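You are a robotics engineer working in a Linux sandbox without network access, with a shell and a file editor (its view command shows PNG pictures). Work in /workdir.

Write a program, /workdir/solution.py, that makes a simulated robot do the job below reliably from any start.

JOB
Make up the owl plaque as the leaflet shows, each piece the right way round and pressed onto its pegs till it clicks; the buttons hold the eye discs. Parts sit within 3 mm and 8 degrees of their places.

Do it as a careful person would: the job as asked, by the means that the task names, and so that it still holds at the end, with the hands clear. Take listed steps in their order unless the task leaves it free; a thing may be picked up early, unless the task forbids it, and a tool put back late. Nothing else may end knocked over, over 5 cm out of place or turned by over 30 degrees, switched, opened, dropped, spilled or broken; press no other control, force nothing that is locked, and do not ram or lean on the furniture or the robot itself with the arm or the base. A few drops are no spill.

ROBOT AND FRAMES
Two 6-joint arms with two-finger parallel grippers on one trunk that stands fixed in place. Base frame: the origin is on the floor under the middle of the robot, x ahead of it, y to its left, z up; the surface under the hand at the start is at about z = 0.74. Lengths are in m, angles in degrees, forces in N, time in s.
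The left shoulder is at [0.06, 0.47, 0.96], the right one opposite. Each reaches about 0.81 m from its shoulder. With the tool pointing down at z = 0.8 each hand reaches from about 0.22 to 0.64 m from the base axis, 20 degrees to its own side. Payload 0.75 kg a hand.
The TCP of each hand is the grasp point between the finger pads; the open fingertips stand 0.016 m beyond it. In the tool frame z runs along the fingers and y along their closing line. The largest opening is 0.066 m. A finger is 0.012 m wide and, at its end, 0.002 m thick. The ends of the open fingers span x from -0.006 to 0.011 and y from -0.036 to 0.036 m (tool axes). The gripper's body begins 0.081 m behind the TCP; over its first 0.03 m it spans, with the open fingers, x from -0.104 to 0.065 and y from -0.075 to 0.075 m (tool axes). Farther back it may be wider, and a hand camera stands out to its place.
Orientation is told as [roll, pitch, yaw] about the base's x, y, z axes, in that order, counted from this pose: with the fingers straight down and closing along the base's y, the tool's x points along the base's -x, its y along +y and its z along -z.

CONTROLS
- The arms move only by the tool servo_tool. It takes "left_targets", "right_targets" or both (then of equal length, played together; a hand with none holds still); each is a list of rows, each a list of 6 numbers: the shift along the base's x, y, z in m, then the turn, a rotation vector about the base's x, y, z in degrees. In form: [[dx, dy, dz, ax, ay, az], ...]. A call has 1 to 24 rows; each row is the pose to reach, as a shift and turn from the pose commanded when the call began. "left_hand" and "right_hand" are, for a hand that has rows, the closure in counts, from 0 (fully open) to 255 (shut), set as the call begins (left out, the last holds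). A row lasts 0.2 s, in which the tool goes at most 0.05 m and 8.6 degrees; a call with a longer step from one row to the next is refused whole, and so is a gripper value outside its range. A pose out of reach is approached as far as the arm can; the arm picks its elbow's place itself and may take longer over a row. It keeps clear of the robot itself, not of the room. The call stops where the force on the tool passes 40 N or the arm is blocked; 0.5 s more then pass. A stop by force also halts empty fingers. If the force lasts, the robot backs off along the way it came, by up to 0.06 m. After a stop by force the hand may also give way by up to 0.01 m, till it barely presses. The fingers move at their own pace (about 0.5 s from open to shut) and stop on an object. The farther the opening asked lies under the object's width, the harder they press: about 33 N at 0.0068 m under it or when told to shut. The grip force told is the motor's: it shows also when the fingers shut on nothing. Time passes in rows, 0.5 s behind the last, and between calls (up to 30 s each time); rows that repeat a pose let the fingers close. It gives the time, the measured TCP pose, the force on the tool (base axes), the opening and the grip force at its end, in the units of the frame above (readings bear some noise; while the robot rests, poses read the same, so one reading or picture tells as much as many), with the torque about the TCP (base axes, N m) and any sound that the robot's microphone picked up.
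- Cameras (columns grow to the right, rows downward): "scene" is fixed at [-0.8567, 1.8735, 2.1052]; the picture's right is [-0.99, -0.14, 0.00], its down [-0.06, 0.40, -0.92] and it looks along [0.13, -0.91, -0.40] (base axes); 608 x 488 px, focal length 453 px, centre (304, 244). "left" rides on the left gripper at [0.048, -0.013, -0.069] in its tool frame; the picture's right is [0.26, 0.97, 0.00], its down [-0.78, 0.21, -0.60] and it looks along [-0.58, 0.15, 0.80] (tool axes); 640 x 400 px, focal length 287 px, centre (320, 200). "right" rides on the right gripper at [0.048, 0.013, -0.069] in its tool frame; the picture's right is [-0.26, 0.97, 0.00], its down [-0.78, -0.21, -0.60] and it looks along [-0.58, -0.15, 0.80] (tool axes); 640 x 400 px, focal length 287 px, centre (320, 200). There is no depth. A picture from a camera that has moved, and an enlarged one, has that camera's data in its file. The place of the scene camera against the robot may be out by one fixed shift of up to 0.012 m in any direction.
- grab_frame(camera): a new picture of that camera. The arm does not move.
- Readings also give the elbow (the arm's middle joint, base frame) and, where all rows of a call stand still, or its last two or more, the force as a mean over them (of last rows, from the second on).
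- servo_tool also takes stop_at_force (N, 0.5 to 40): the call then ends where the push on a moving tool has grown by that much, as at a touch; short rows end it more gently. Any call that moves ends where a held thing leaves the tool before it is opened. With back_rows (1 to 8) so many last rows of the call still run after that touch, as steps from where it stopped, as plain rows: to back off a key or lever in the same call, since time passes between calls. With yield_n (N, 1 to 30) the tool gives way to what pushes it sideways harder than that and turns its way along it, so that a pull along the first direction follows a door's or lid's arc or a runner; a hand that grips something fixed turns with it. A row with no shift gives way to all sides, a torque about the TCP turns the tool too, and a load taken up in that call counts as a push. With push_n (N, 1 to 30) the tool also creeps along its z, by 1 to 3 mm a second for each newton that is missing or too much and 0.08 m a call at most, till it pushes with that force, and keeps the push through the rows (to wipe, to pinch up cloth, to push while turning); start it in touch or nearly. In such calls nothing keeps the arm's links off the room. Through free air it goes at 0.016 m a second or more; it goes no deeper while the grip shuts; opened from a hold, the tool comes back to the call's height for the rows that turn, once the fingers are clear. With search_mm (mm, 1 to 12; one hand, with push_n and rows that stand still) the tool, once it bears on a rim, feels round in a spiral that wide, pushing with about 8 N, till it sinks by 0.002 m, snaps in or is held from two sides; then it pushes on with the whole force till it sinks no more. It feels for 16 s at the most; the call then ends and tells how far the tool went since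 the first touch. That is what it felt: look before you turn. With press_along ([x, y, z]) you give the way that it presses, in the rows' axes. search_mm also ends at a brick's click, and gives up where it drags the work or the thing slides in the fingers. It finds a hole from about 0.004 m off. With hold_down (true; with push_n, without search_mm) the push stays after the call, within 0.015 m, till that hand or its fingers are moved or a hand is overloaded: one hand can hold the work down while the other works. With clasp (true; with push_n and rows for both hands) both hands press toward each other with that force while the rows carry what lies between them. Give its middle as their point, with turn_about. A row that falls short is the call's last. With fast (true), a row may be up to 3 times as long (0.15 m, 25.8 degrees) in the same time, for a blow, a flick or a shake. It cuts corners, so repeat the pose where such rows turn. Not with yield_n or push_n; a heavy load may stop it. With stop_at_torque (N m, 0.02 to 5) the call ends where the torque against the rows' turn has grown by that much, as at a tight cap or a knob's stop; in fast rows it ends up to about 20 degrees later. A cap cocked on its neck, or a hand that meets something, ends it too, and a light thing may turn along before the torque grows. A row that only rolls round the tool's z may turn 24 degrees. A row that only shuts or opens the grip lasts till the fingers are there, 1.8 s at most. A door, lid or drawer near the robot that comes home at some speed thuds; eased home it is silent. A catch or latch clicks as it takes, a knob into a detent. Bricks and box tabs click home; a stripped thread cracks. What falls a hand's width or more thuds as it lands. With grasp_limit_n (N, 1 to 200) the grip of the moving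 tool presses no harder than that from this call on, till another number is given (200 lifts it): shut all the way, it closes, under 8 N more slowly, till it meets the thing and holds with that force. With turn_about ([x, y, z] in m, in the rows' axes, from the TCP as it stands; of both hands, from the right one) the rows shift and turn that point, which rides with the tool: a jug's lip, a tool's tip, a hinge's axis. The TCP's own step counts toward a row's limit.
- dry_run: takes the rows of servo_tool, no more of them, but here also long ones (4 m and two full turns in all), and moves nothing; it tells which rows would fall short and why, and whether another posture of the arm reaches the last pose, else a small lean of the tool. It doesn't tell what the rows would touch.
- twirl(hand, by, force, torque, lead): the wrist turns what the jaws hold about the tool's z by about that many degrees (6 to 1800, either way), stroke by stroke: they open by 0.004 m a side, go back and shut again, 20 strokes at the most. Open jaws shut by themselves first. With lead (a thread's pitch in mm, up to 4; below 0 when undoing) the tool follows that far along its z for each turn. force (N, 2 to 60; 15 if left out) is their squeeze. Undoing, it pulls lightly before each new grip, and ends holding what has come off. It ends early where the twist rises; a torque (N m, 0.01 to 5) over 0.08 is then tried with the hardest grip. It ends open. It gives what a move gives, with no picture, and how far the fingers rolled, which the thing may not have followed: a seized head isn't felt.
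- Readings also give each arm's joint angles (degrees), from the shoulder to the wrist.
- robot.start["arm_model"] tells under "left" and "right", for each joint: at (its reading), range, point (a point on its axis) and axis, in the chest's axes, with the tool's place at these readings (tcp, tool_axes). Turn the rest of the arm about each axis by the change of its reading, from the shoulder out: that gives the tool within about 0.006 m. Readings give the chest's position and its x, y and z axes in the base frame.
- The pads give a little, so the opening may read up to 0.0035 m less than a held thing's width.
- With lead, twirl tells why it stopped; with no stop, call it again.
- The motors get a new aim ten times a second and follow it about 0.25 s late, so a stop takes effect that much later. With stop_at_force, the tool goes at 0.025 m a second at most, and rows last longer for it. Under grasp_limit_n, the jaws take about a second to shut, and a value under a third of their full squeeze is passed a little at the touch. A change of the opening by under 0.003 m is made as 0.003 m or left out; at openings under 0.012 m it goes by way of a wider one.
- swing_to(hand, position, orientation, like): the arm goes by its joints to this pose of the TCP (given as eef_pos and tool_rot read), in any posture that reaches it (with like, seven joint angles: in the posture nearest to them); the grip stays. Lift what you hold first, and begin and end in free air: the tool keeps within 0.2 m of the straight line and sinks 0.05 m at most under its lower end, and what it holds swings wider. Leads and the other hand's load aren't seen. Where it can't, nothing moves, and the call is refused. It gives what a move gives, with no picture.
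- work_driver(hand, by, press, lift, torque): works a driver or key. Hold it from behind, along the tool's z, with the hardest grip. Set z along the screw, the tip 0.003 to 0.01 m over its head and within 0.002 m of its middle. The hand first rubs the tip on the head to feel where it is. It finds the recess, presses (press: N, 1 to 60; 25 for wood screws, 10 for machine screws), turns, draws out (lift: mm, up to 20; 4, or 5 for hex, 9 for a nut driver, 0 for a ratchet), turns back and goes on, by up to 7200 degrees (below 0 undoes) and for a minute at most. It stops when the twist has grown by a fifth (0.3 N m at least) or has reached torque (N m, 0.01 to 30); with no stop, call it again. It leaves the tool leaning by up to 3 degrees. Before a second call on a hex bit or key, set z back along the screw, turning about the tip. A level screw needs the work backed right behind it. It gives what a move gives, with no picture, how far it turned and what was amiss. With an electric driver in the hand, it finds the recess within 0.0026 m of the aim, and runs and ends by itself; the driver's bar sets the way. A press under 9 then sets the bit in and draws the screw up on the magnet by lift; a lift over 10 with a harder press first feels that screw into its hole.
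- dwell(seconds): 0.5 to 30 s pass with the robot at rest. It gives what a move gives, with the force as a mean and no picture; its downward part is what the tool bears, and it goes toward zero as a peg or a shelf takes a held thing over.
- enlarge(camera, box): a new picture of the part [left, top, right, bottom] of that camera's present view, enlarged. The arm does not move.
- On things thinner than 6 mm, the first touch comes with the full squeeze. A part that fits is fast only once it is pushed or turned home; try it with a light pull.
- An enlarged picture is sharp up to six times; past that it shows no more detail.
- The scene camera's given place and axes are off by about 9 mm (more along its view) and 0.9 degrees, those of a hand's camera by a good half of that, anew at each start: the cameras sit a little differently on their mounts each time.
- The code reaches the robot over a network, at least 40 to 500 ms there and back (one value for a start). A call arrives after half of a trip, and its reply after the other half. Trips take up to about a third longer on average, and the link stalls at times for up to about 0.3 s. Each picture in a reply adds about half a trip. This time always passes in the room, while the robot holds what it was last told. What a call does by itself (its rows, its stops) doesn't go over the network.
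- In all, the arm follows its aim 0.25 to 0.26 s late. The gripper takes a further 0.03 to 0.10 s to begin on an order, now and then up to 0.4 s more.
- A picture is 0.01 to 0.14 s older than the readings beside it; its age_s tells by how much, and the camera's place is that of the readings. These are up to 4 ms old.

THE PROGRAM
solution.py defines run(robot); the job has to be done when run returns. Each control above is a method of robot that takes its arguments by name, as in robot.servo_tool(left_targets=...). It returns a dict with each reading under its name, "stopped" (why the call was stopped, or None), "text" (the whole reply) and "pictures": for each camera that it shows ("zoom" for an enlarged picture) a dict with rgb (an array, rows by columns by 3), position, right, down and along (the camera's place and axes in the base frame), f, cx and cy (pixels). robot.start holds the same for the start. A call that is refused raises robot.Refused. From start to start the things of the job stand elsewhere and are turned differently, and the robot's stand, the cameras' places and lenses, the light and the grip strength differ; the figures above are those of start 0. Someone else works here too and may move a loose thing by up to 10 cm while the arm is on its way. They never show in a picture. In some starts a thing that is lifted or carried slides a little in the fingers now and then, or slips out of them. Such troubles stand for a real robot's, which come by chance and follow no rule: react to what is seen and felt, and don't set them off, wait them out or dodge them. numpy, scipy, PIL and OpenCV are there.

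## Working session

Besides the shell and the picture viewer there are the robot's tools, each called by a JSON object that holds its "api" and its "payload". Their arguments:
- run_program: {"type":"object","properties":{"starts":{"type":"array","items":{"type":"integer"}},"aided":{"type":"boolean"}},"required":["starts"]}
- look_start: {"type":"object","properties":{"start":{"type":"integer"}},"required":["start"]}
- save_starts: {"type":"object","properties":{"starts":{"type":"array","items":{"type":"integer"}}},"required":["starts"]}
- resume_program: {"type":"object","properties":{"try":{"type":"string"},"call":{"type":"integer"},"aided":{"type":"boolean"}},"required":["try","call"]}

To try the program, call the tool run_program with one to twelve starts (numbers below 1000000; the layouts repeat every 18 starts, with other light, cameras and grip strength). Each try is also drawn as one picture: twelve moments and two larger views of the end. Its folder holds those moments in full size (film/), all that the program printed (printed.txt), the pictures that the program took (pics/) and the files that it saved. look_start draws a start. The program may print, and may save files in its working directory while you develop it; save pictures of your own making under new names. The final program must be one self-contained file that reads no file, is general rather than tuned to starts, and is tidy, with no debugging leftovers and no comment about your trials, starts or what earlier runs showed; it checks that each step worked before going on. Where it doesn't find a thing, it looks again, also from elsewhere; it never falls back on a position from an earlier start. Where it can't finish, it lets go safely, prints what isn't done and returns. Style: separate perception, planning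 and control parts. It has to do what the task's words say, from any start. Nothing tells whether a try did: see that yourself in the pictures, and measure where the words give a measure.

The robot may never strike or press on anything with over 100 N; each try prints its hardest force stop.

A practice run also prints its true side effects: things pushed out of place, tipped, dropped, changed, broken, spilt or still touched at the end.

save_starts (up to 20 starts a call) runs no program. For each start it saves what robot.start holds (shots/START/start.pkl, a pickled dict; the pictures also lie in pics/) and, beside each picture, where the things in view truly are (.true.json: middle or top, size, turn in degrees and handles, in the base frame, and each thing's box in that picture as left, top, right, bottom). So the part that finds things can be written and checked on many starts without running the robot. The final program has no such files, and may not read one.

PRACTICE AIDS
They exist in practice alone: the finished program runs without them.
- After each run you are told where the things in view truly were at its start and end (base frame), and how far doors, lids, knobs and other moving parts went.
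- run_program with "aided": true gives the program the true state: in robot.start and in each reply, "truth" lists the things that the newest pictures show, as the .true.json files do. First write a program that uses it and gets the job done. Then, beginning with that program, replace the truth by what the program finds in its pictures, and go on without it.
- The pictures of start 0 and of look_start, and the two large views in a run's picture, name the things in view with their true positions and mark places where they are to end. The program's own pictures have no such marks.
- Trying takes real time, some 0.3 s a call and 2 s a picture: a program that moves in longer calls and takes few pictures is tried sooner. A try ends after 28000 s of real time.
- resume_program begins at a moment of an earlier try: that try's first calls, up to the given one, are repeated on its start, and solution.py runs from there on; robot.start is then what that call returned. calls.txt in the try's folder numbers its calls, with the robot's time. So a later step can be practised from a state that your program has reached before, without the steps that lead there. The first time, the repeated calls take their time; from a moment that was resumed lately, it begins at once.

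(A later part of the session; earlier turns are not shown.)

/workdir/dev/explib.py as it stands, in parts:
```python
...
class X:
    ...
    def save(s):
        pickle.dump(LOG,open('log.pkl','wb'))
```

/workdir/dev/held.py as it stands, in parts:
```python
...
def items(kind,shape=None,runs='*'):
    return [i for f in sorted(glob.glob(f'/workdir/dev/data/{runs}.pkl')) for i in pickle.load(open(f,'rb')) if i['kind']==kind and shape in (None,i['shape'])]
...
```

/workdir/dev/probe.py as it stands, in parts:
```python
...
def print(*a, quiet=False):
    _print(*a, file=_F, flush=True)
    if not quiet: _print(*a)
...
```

View /tmp/v/a.png

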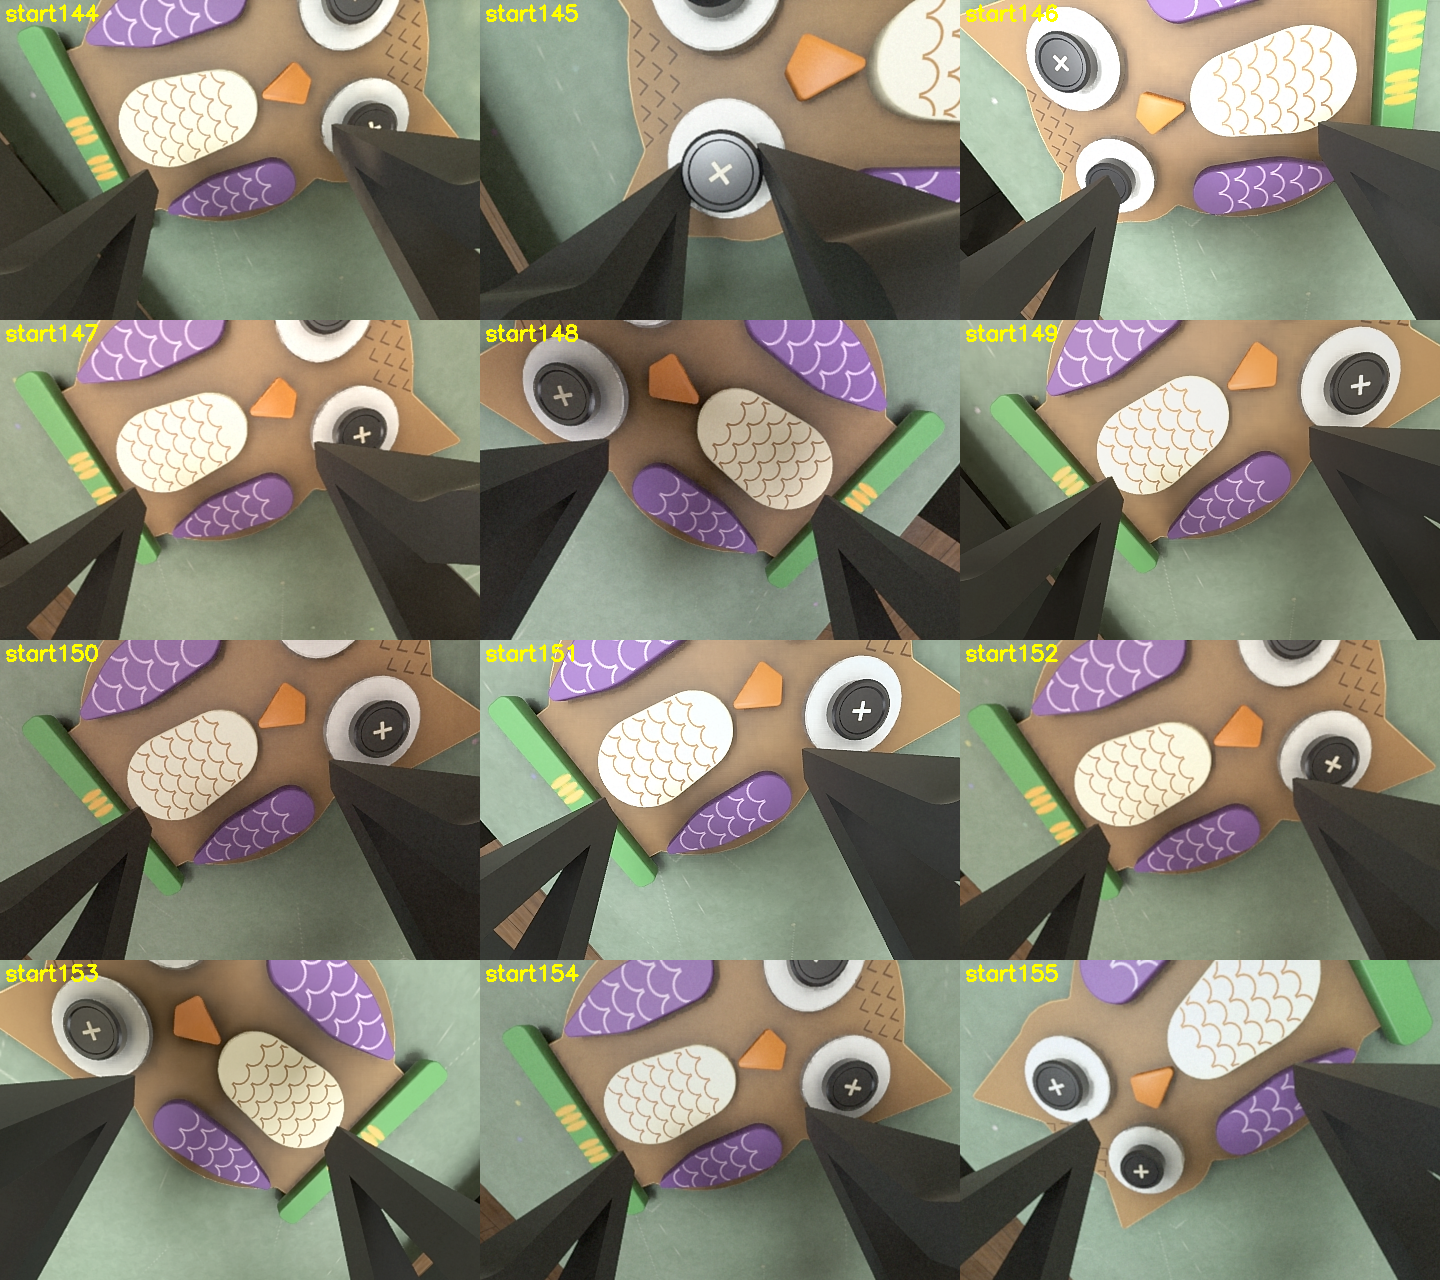

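```bash
cd /workdir && cat > /tmp/m50.py <<'E'
import numpy as np
D={144:((.31,.029,-97),[('d',.369,.053),('d',.361,-.008),('be',.272,.034,-98),('bk',.328,.027,-96),('w',.287,.084,-97),('w',.274,-.018,-97),('d',.368,.053)]),
145:((.336,.154,70),[('d',.295,.202),('d',.274,.143),('p',.428,.121,-110),('be',.372,.141,70),('bk',.318,.16,69),('w',.347,.096,70),('w',.381,.192,71),('d',.295,.201)]),
146:((.348,-.013,78),[('d',.301,.029),('d',.288,-.032),('p',.444,-.033,78),('be',.385,-.02,78),('bk',.33,-.009,78),('w',.388,.031,79),('w',.367,-.069,78)]),
147:((.392,.004,-91),[('d',.447,.034),('d',.446,-.028),('p',.293,.005,89),('be',.353,.004,-91),('bk',.41,.004,-91),('w',.362,.055,-91),('w',.361,-.047,-91)]),
148:((.406,.046,-102),[('d',.453,.004),('d',.466,.065),('p',.31,.066,78),('be',.369,.054,-102),('bk',.424,.042,-101),('w',.387,.102,-102),('w',.366,.002,-101)]),
149:((.323,.033,-80),[('d',.372,.073),('d',.383,.012),('p',.227,.015,100),('be',.286,.026,-80),('bk',.341,.036,-84),('w',.285,.078,-80),('w',.302,-.023,-80)]),
150:((.515,-.1,-82),[('d',.564,-.061),('p',.417,-.115,-82),('be',.477,-.106,-82),('w',.477,-.054,-82),('w',.492,-.155,-81)]),
151:((.384,-.062,-84),[('d',.435,-.026),('d',.442,-.087),('p',.286,-.073,-84),('be',.346,-.066,-84),('bk',.402,-.06,-84),('w',.348,-.015,-84),('w',.359,-.116,-84)]),
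152:((.455,-.033,-90),[('d',.51,-.065),('p',.357,-.033,-90),('be',.417,-.033,-90),('bk',.473,-.034,-90),('w',.425,.018,-90),('w',.424,-.084,-90)]),
153:((.372,.003,-103),[('d',.432,.022),('d',.418,-.039),('p',.276,.025,77),('be',.335,.012,-103),('bk',.39,-.001,-103),('w',.354,.06,-103),('w',.331,-.04,-103),('d',.432,.021),('d',.419,-.039)]),
154:((.413,-.111,-91),[('d',.467,-.143),('d',.468,-.081),('p',.315,-.109,-91),('be',.375,-.11,-91),('bk',.431,-.112,-93),('w',.381,-.162,-91),('w',.384,-.06,-91),('d',.467,-.144),('d',.468,-.082)]),
155:((.42,-.029,104),[('d',.36,-.012),('d',.375,-.072),('p',.516,-.004,104),('be',.458,-.019,105),('bk',.403,-.033,104),('w',.437,.028,104),('w',.462,-.07,104)])}
P={'p':(-98,0),'be':(-38,0),'bk':(18,0),'w':(-30,51),'d':(55,31)}
for s,((x,y,t),L) in D.items():
    a=np.radians(t+90);e=[];r=[0]
    for k,px,py,*tt in L:
        dx,dy=(px-x)*1e3,(py-y)*1e3
        u,v=dx*np.cos(a)+dy*np.sin(a),abs(-dx*np.sin(a)+dy*np.cos(a))
        e.append(np.hypot(u-P[k][0],v-P[k][1]))
        if tt:
            m=180 if k=='p' else 360
            r.append(abs((tt[0]-t+m/2)%m-m/2))
    print(s,round(max(e),1),max(r))
E
python /tmp/m50.py; grep -n "EYE_POSTS =" dev/src/10_parts.py; cmp solution.py runs/050_start155/solution.py && echo same
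```

```text
144 0.9 1.0
145 1.1 1.0
146 0.9 1.0
147 1.2 0
148 0.5 1.0
149 1.1 4.0
150 1.7 1.0
151 1.0 0
152 1.0 0
153 1.3 0
154 1.2 2.0
155 1.6 1.0
128:EYE_POSTS = [(63, 31), (63, -31)]
same
```

View /workdir/runs/050_start155/film.png

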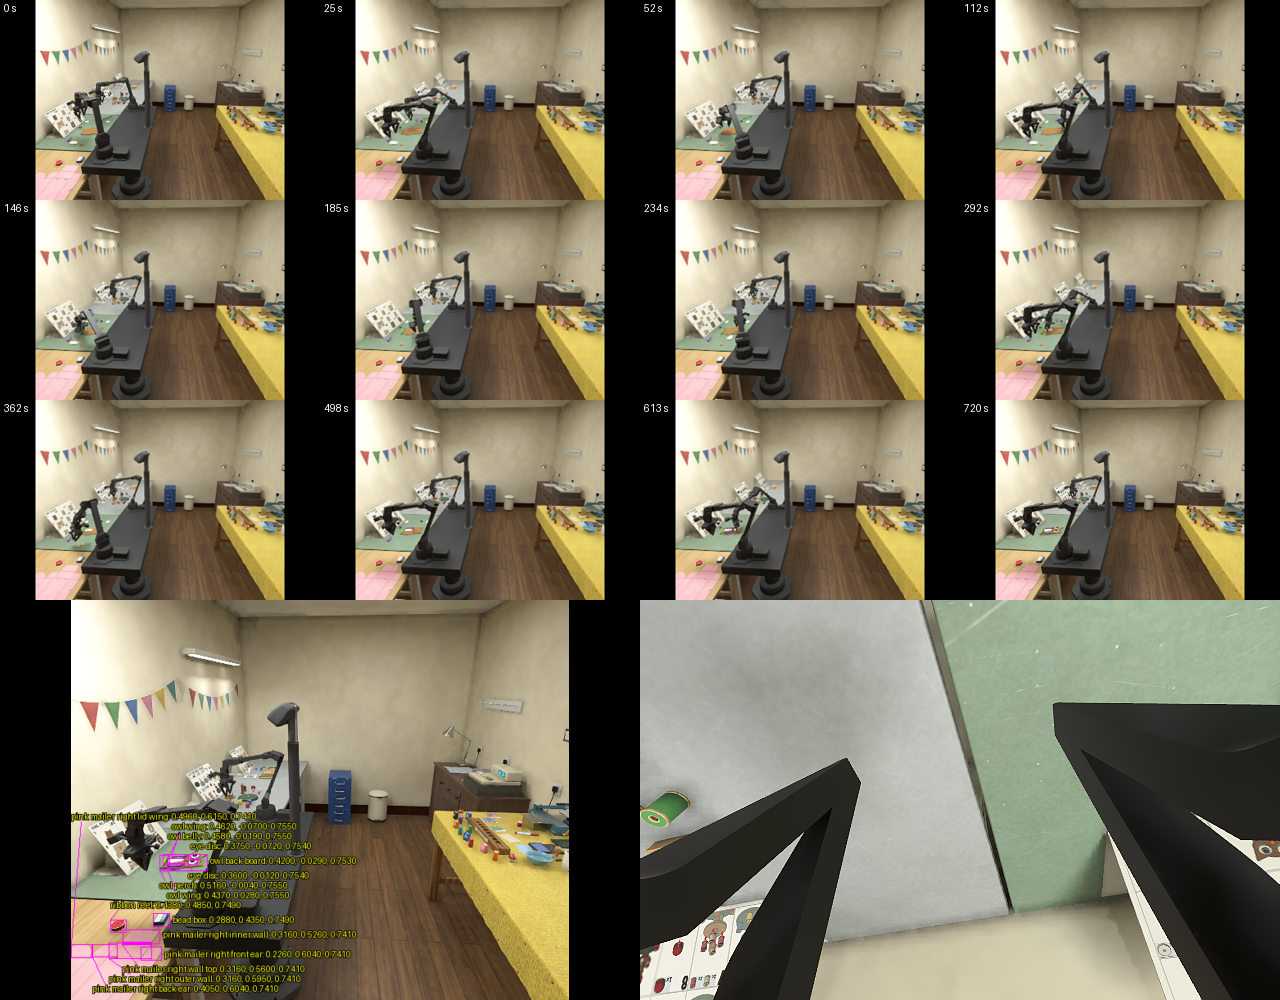

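View /workdir/runs/050_start144/film.png

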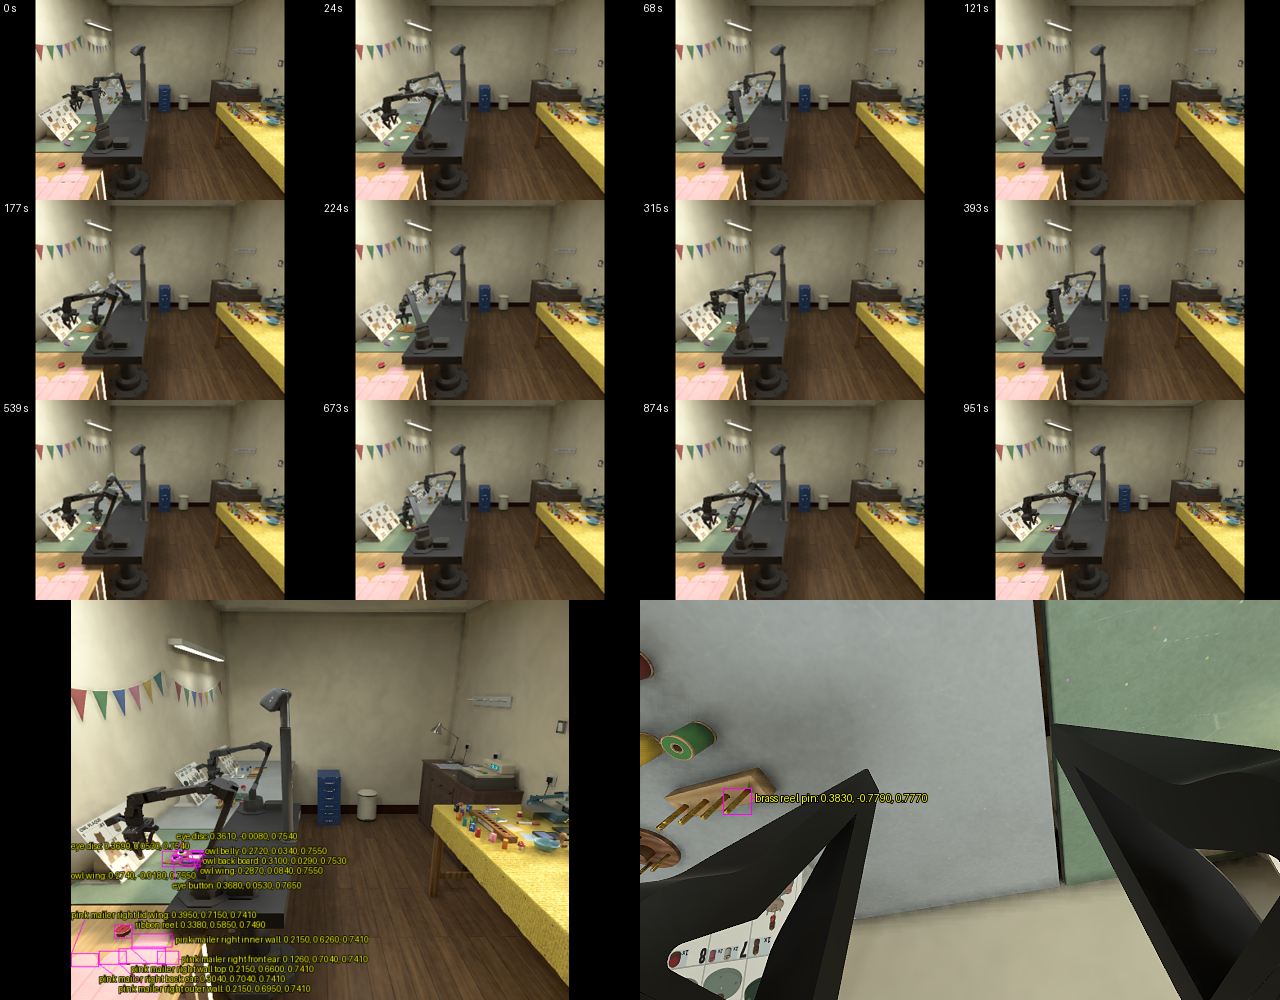

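```bash
cd /workdir && sed -n 1860,2035p solution.py; grep -c "no click" runs/050_*/printed.txt; ls runs/050_start155/pics | grep png | head -60 | tr '\n' ' '
```

```text
    def thread(self, move):
        """Lower the held piece onto its pegs; where it lands on top of them, lift it, look and try again."""
        def tool(height, aim=(0, 0)):
            return self.scene.board @ frame((*aim, height)) @ move.goal @ inverse(self.scene.held.pose)

        over = move.place.peg_height + 3 * MM
        for count, aim in enumerate(self.AIMS):
            if count % 2 == 0:
                self.hover(lambda: tool(max(CARRY_HEIGHT - move.goal[2, 3], over + 19 * MM)))
            self.hover(lambda: tool(over + 4 * MM))
            self.steer(tool(over, aim), 1.5 * MM)
            lead = np.clip(self.hand.give(self.THREADING_FORCE), 3.5 * MM, 6.5 * MM)
            if self.sink(tool(-2 * MM, aim), over + 2 * MM, lead) < 6 * MM:
                return
            self.calibration.loosen("board")
            self.steer(tool(over + 4 * MM))
        raise Trouble(f"the {move.place.shape.name} does not go onto its pegs")

    def press(self, move):
        """Press on the piece with the shut fingertips, harder and harder; returns whether it has clicked."""
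        tool = self.scene.board @ move.goal @ move.grip.pressing(move.place.shape)
        clicks = self.hand.clicks
        self.hand.grip(0)
        self.steer(raised(tool, 5 * MM), 1.5 * MM)
        self.sink(raised(tool, -2 * MM), 7 * MM)
        touching = self.hand.joints
        for force in self.PRESSING_FORCES:
            if self.hand.clicks > clicks:
                break
            self.hand.bear_down(touching, force)
        self.hand.bear_down(touching, 0)
        self.calibration.loosen("board")
        self.rise()
        return self.hand.clicks > clicks

    def inspect(self, place):
        view = self.hand.look()
        if not (self.scene.see_board(view) and self.scene.see_seated(view, place)):
            raise Trouble(f"the {place.shape.name} is not seen at its place")

    def press_home(self, move):
        """Press till the piece clicks; if it stays silent twice though it is seen at its place, it was home."""
        for _ in range(2):
            if not move.place.clicks or self.press(move):
                return
            self.inspect(move.place)
        print(f"The {move.place.shape.name} has had the full push, though no click was heard.")

    def put_on(self, move):
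        """Thread the held piece onto its pegs and press it home."""
        clicks = self.hand.clicks
        self.thread(move)
        self.release()
        self.calibration.loosen("board")
        if self.hand.clicks == clicks:
            self.inspect(move.place)
            self.press_home(move)
        self.scene.filled.append(move.place)

    def press_found(self, move):
        """Press home a piece that was found sitting on its pegs."""
        self.scene.loose, self.last_seen[move.piece.shape] = self.scene.others(move.piece), move.piece.pose
        self.use(move.grip.side)
        self.hand.grip(move.grip.pinch.width + RELEASE_MARGIN)
        self.hover(lambda: raised(self.scene.board @ move.goal @ move.grip.leaving.pose, CARRY_HEIGHT))
        self.press_home(move)
        self.scene.filled.append(move.place)

    def carry_out(self, move):
        if move.action == PRESS:
            self.press_found(move)
        elif move.action == DRAG:
            self.drag(move)
        elif self.pick(move):
            if move.action == TURN_OVER:
                self.turn_over()
            elif move.action == LAY_DOWN:
                self.lay_down(move.goal)
            else:
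                self.put_on(move)

    def recover(self):
        """After trouble: lift the hand clear and lay down what it still holds."""
        held = self.scene.held
        if held and self.hand.opening < self.scene.pinch.width - 6 * MM:
            self.scene.held, self.last_seen[held.shape] = None, self.hand.tool @ held.pose
        elif not held:
            self.hand.grip(self.hand.opening + RELEASE_MARGIN)
        self.calibration.loosen("board")
        self.rise()
        self.hand.swing(self.planner.joints_for(self.hand.side, raised(self.hand.tool, 0.03), self.hand.joints))
        if self.scene.held:
            self.lay_down(self.planner.spot_for_held(self.hand.side, self.hand.tool))

    # ---- the whole ----

    def advance(self, places):
        """Bring one piece to one of these places, or nearer to it."""
        shape = places[0].shape
        if self.scene.missing(shape):
            self.seek(shape)
        shift = self.planner.board_shift(places[0], self.board_drawn) if shape in (PERCH, BELLY) else 0
        if abs(shift) > 5 * MM:
            self.slide_board(shift)
        try:
            move = self.planner.next_transfer(places)
        except Trouble:
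            self.take_stock_anew()
            raise
        try:
            self.carry_out(move)
        except Trouble:
            self.planner.troubles.append(move.grip)
            raise

    def persist(self, action, done, tries):
        """Repeat an action until its aim is reached, getting clear after any trouble."""
        troubled = False
        for _ in range(tries):
            try:
                if troubled:
                    self.recover()
                troubled = False
                action()
            except (Trouble, self.robot.Refused) as trouble:
                print(f"Trying again: {trouble}.")
                troubled = True
            if done():
                return
        raise Trouble("too many tries have failed")

    def open_places(self, places):
        return [place for place in places if place not in self.scene.filled]

    def review(self):
        """Look the finished plaque over, with the other hand too if need be."""
        unseen = PLACES
        for side in sorted(SIDES, key=lambda side: side != self.hand.side):
            views = self.look_at(side, self.scene.board[:3, 3])
            unseen = [place for place in unseen if not any(self.scene.see_seated(view, place) for view in views)]
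            if not unseen:
                return
        self.scene.filled = [place for place in PLACES if place not in unseen]
        raise Trouble("the plaque does not look as it should")

    def withdraw(self):
        """Let go of whatever is held, on the mat if that can be done, and take the hand out of the way."""
        for action in self.recover, self.let_go, self.rest:
            try:
                action()
            except (Trouble, self.robot.Refused) as trouble:
                print(f"While withdrawing: {trouble}.")

    def let_go(self):
        if self.scene.held:
            self.release()

    def run(self):
        try:
            self.survey()
            for step in STEPS:
                self.persist(lambda: self.advance(self.open_places(step)), lambda: not self.open_places(step),
                             self.TRIES_PER_PIECE * len(step))
            self.review()
            self.rest()
            print("The owl plaque is made up.")
        except (Trouble, self.robot.Refused) as trouble:
            print(f"Giving up: {trouble}.")
            if self.hand:
                self.withdraw()
            undone = [place.shape.name for place in self.open_places(PLACES)] + ["final check"]
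            print(f"Not done: {', '.join(undone)}.")


def run(robot):
    Job(robot).run()
runs/050_start144/printed.txt:0
runs/050_start145/printed.txt:0
runs/050_start146/printed.txt:0
runs/050_start147/printed.txt:0
runs/050_start148/printed.txt:0
runs/050_start149/printed.txt:0
runs/050_start150/printed.txt:0
runs/050_start151/printed.txt:0
runs/050_start152/printed.txt:0
runs/050_start153/printed.txt:0
runs/050_start154/printed.txt:0
runs/050_start155/printed.txt:0
000_left.png 000_right.png 000_scene.png 005_left.png 007_left.png 010_left.png 014_right.png 016_right.png 018_right.png 021_right.png 025_right.png 029_right.png 031_right.png 038_left.png 041_left.png 048_right.png 053_right.png 056_right.png 061_right.png 075_left.png 080_left.png 083_left.png 088_left.png 090_left.png 101_left.png 121_left.png 123_left.png 126_left.png 131_left.png 143_right.png 153_left.png 156_left.png 160_left.png 162_left.png 166_left.png 168_left.png 170_left.png 174_left.png 188_right.png 192_right.png 194_right.png 198_right.png 200_right.png 210_right.png 221_right.png 223_right.png 234_right.png 244_right.png 246_right.png 256_right.png 269_right.png 289_left.png 291_left.png 293_left.png 297_left.png 299_left.png 312_left.png 322_left.png 324_left.png 333_left.png 
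```

```bash
cd /workdir && cat > /tmp/sheet.py <<'E'
import sys,numpy as np,cv2
from PIL import Image
d=sys.argv[1];ims=[]
for n in sys.argv[2:]:
    im=np.array(Image.open(f'/workdir/runs/{d}/pics/{n}.png').convert('RGB').resize((480,300)))
    cv2.putText(im,n,(5,20),0,.7,(255,255,0),2);ims.append(im)
while len(ims)%3: ims.append(ims[0]*0)
Image.fromarray(np.vstack([np.hstack(ims[i:i+3]) for i in range(0,len(ims),3)])).save('/tmp/v/b.png')
E
python /tmp/sheet.py 050_start155 007_left 041_left 143_right 153_left 156_left 160_left 162_left 166_left 168_left
```

```text
(no output)
```

View /tmp/v/b.png

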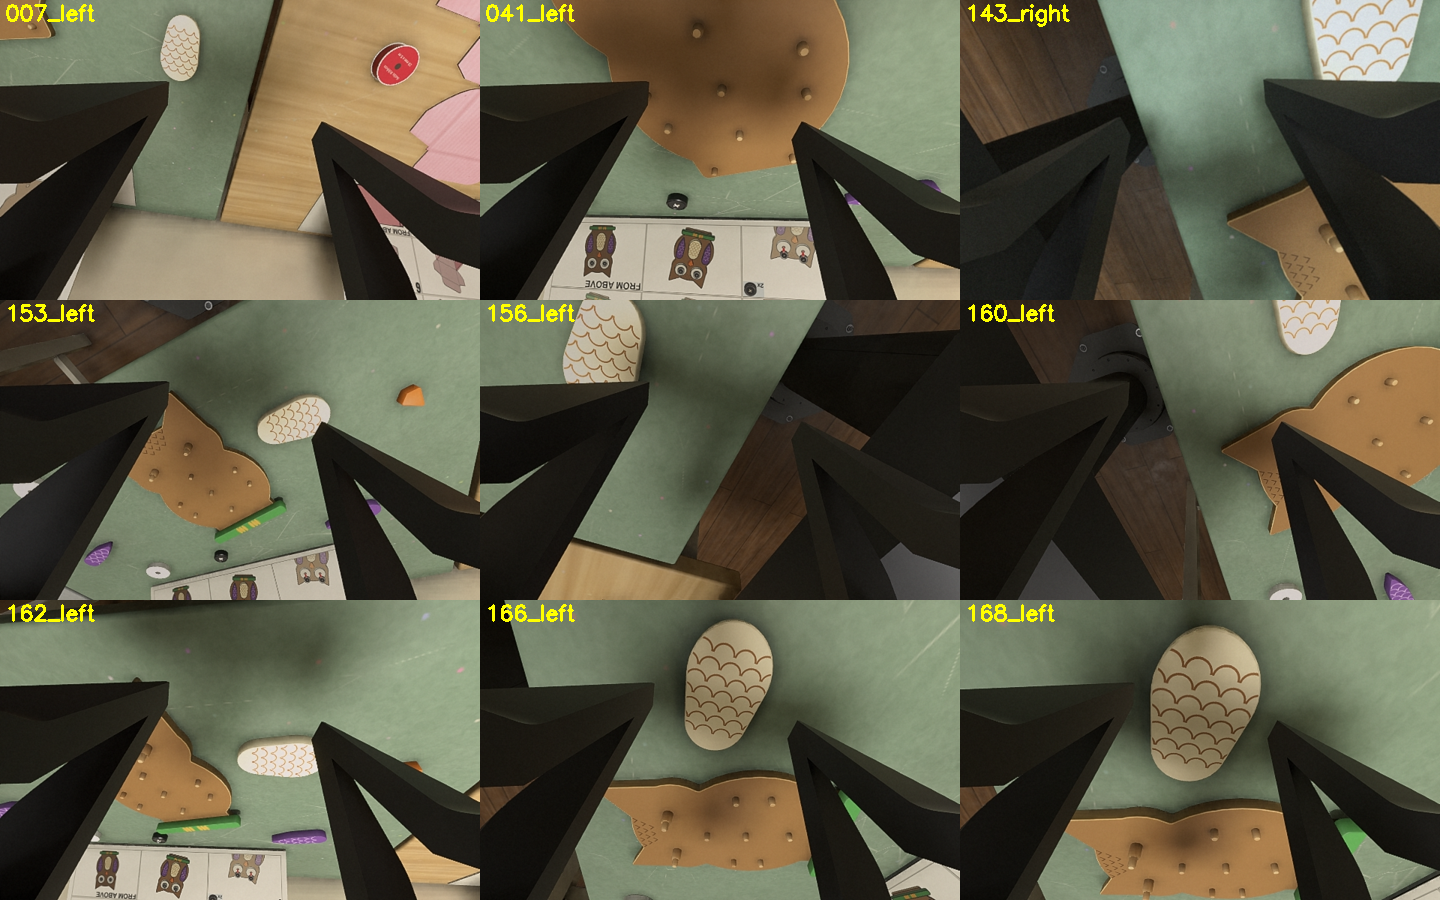

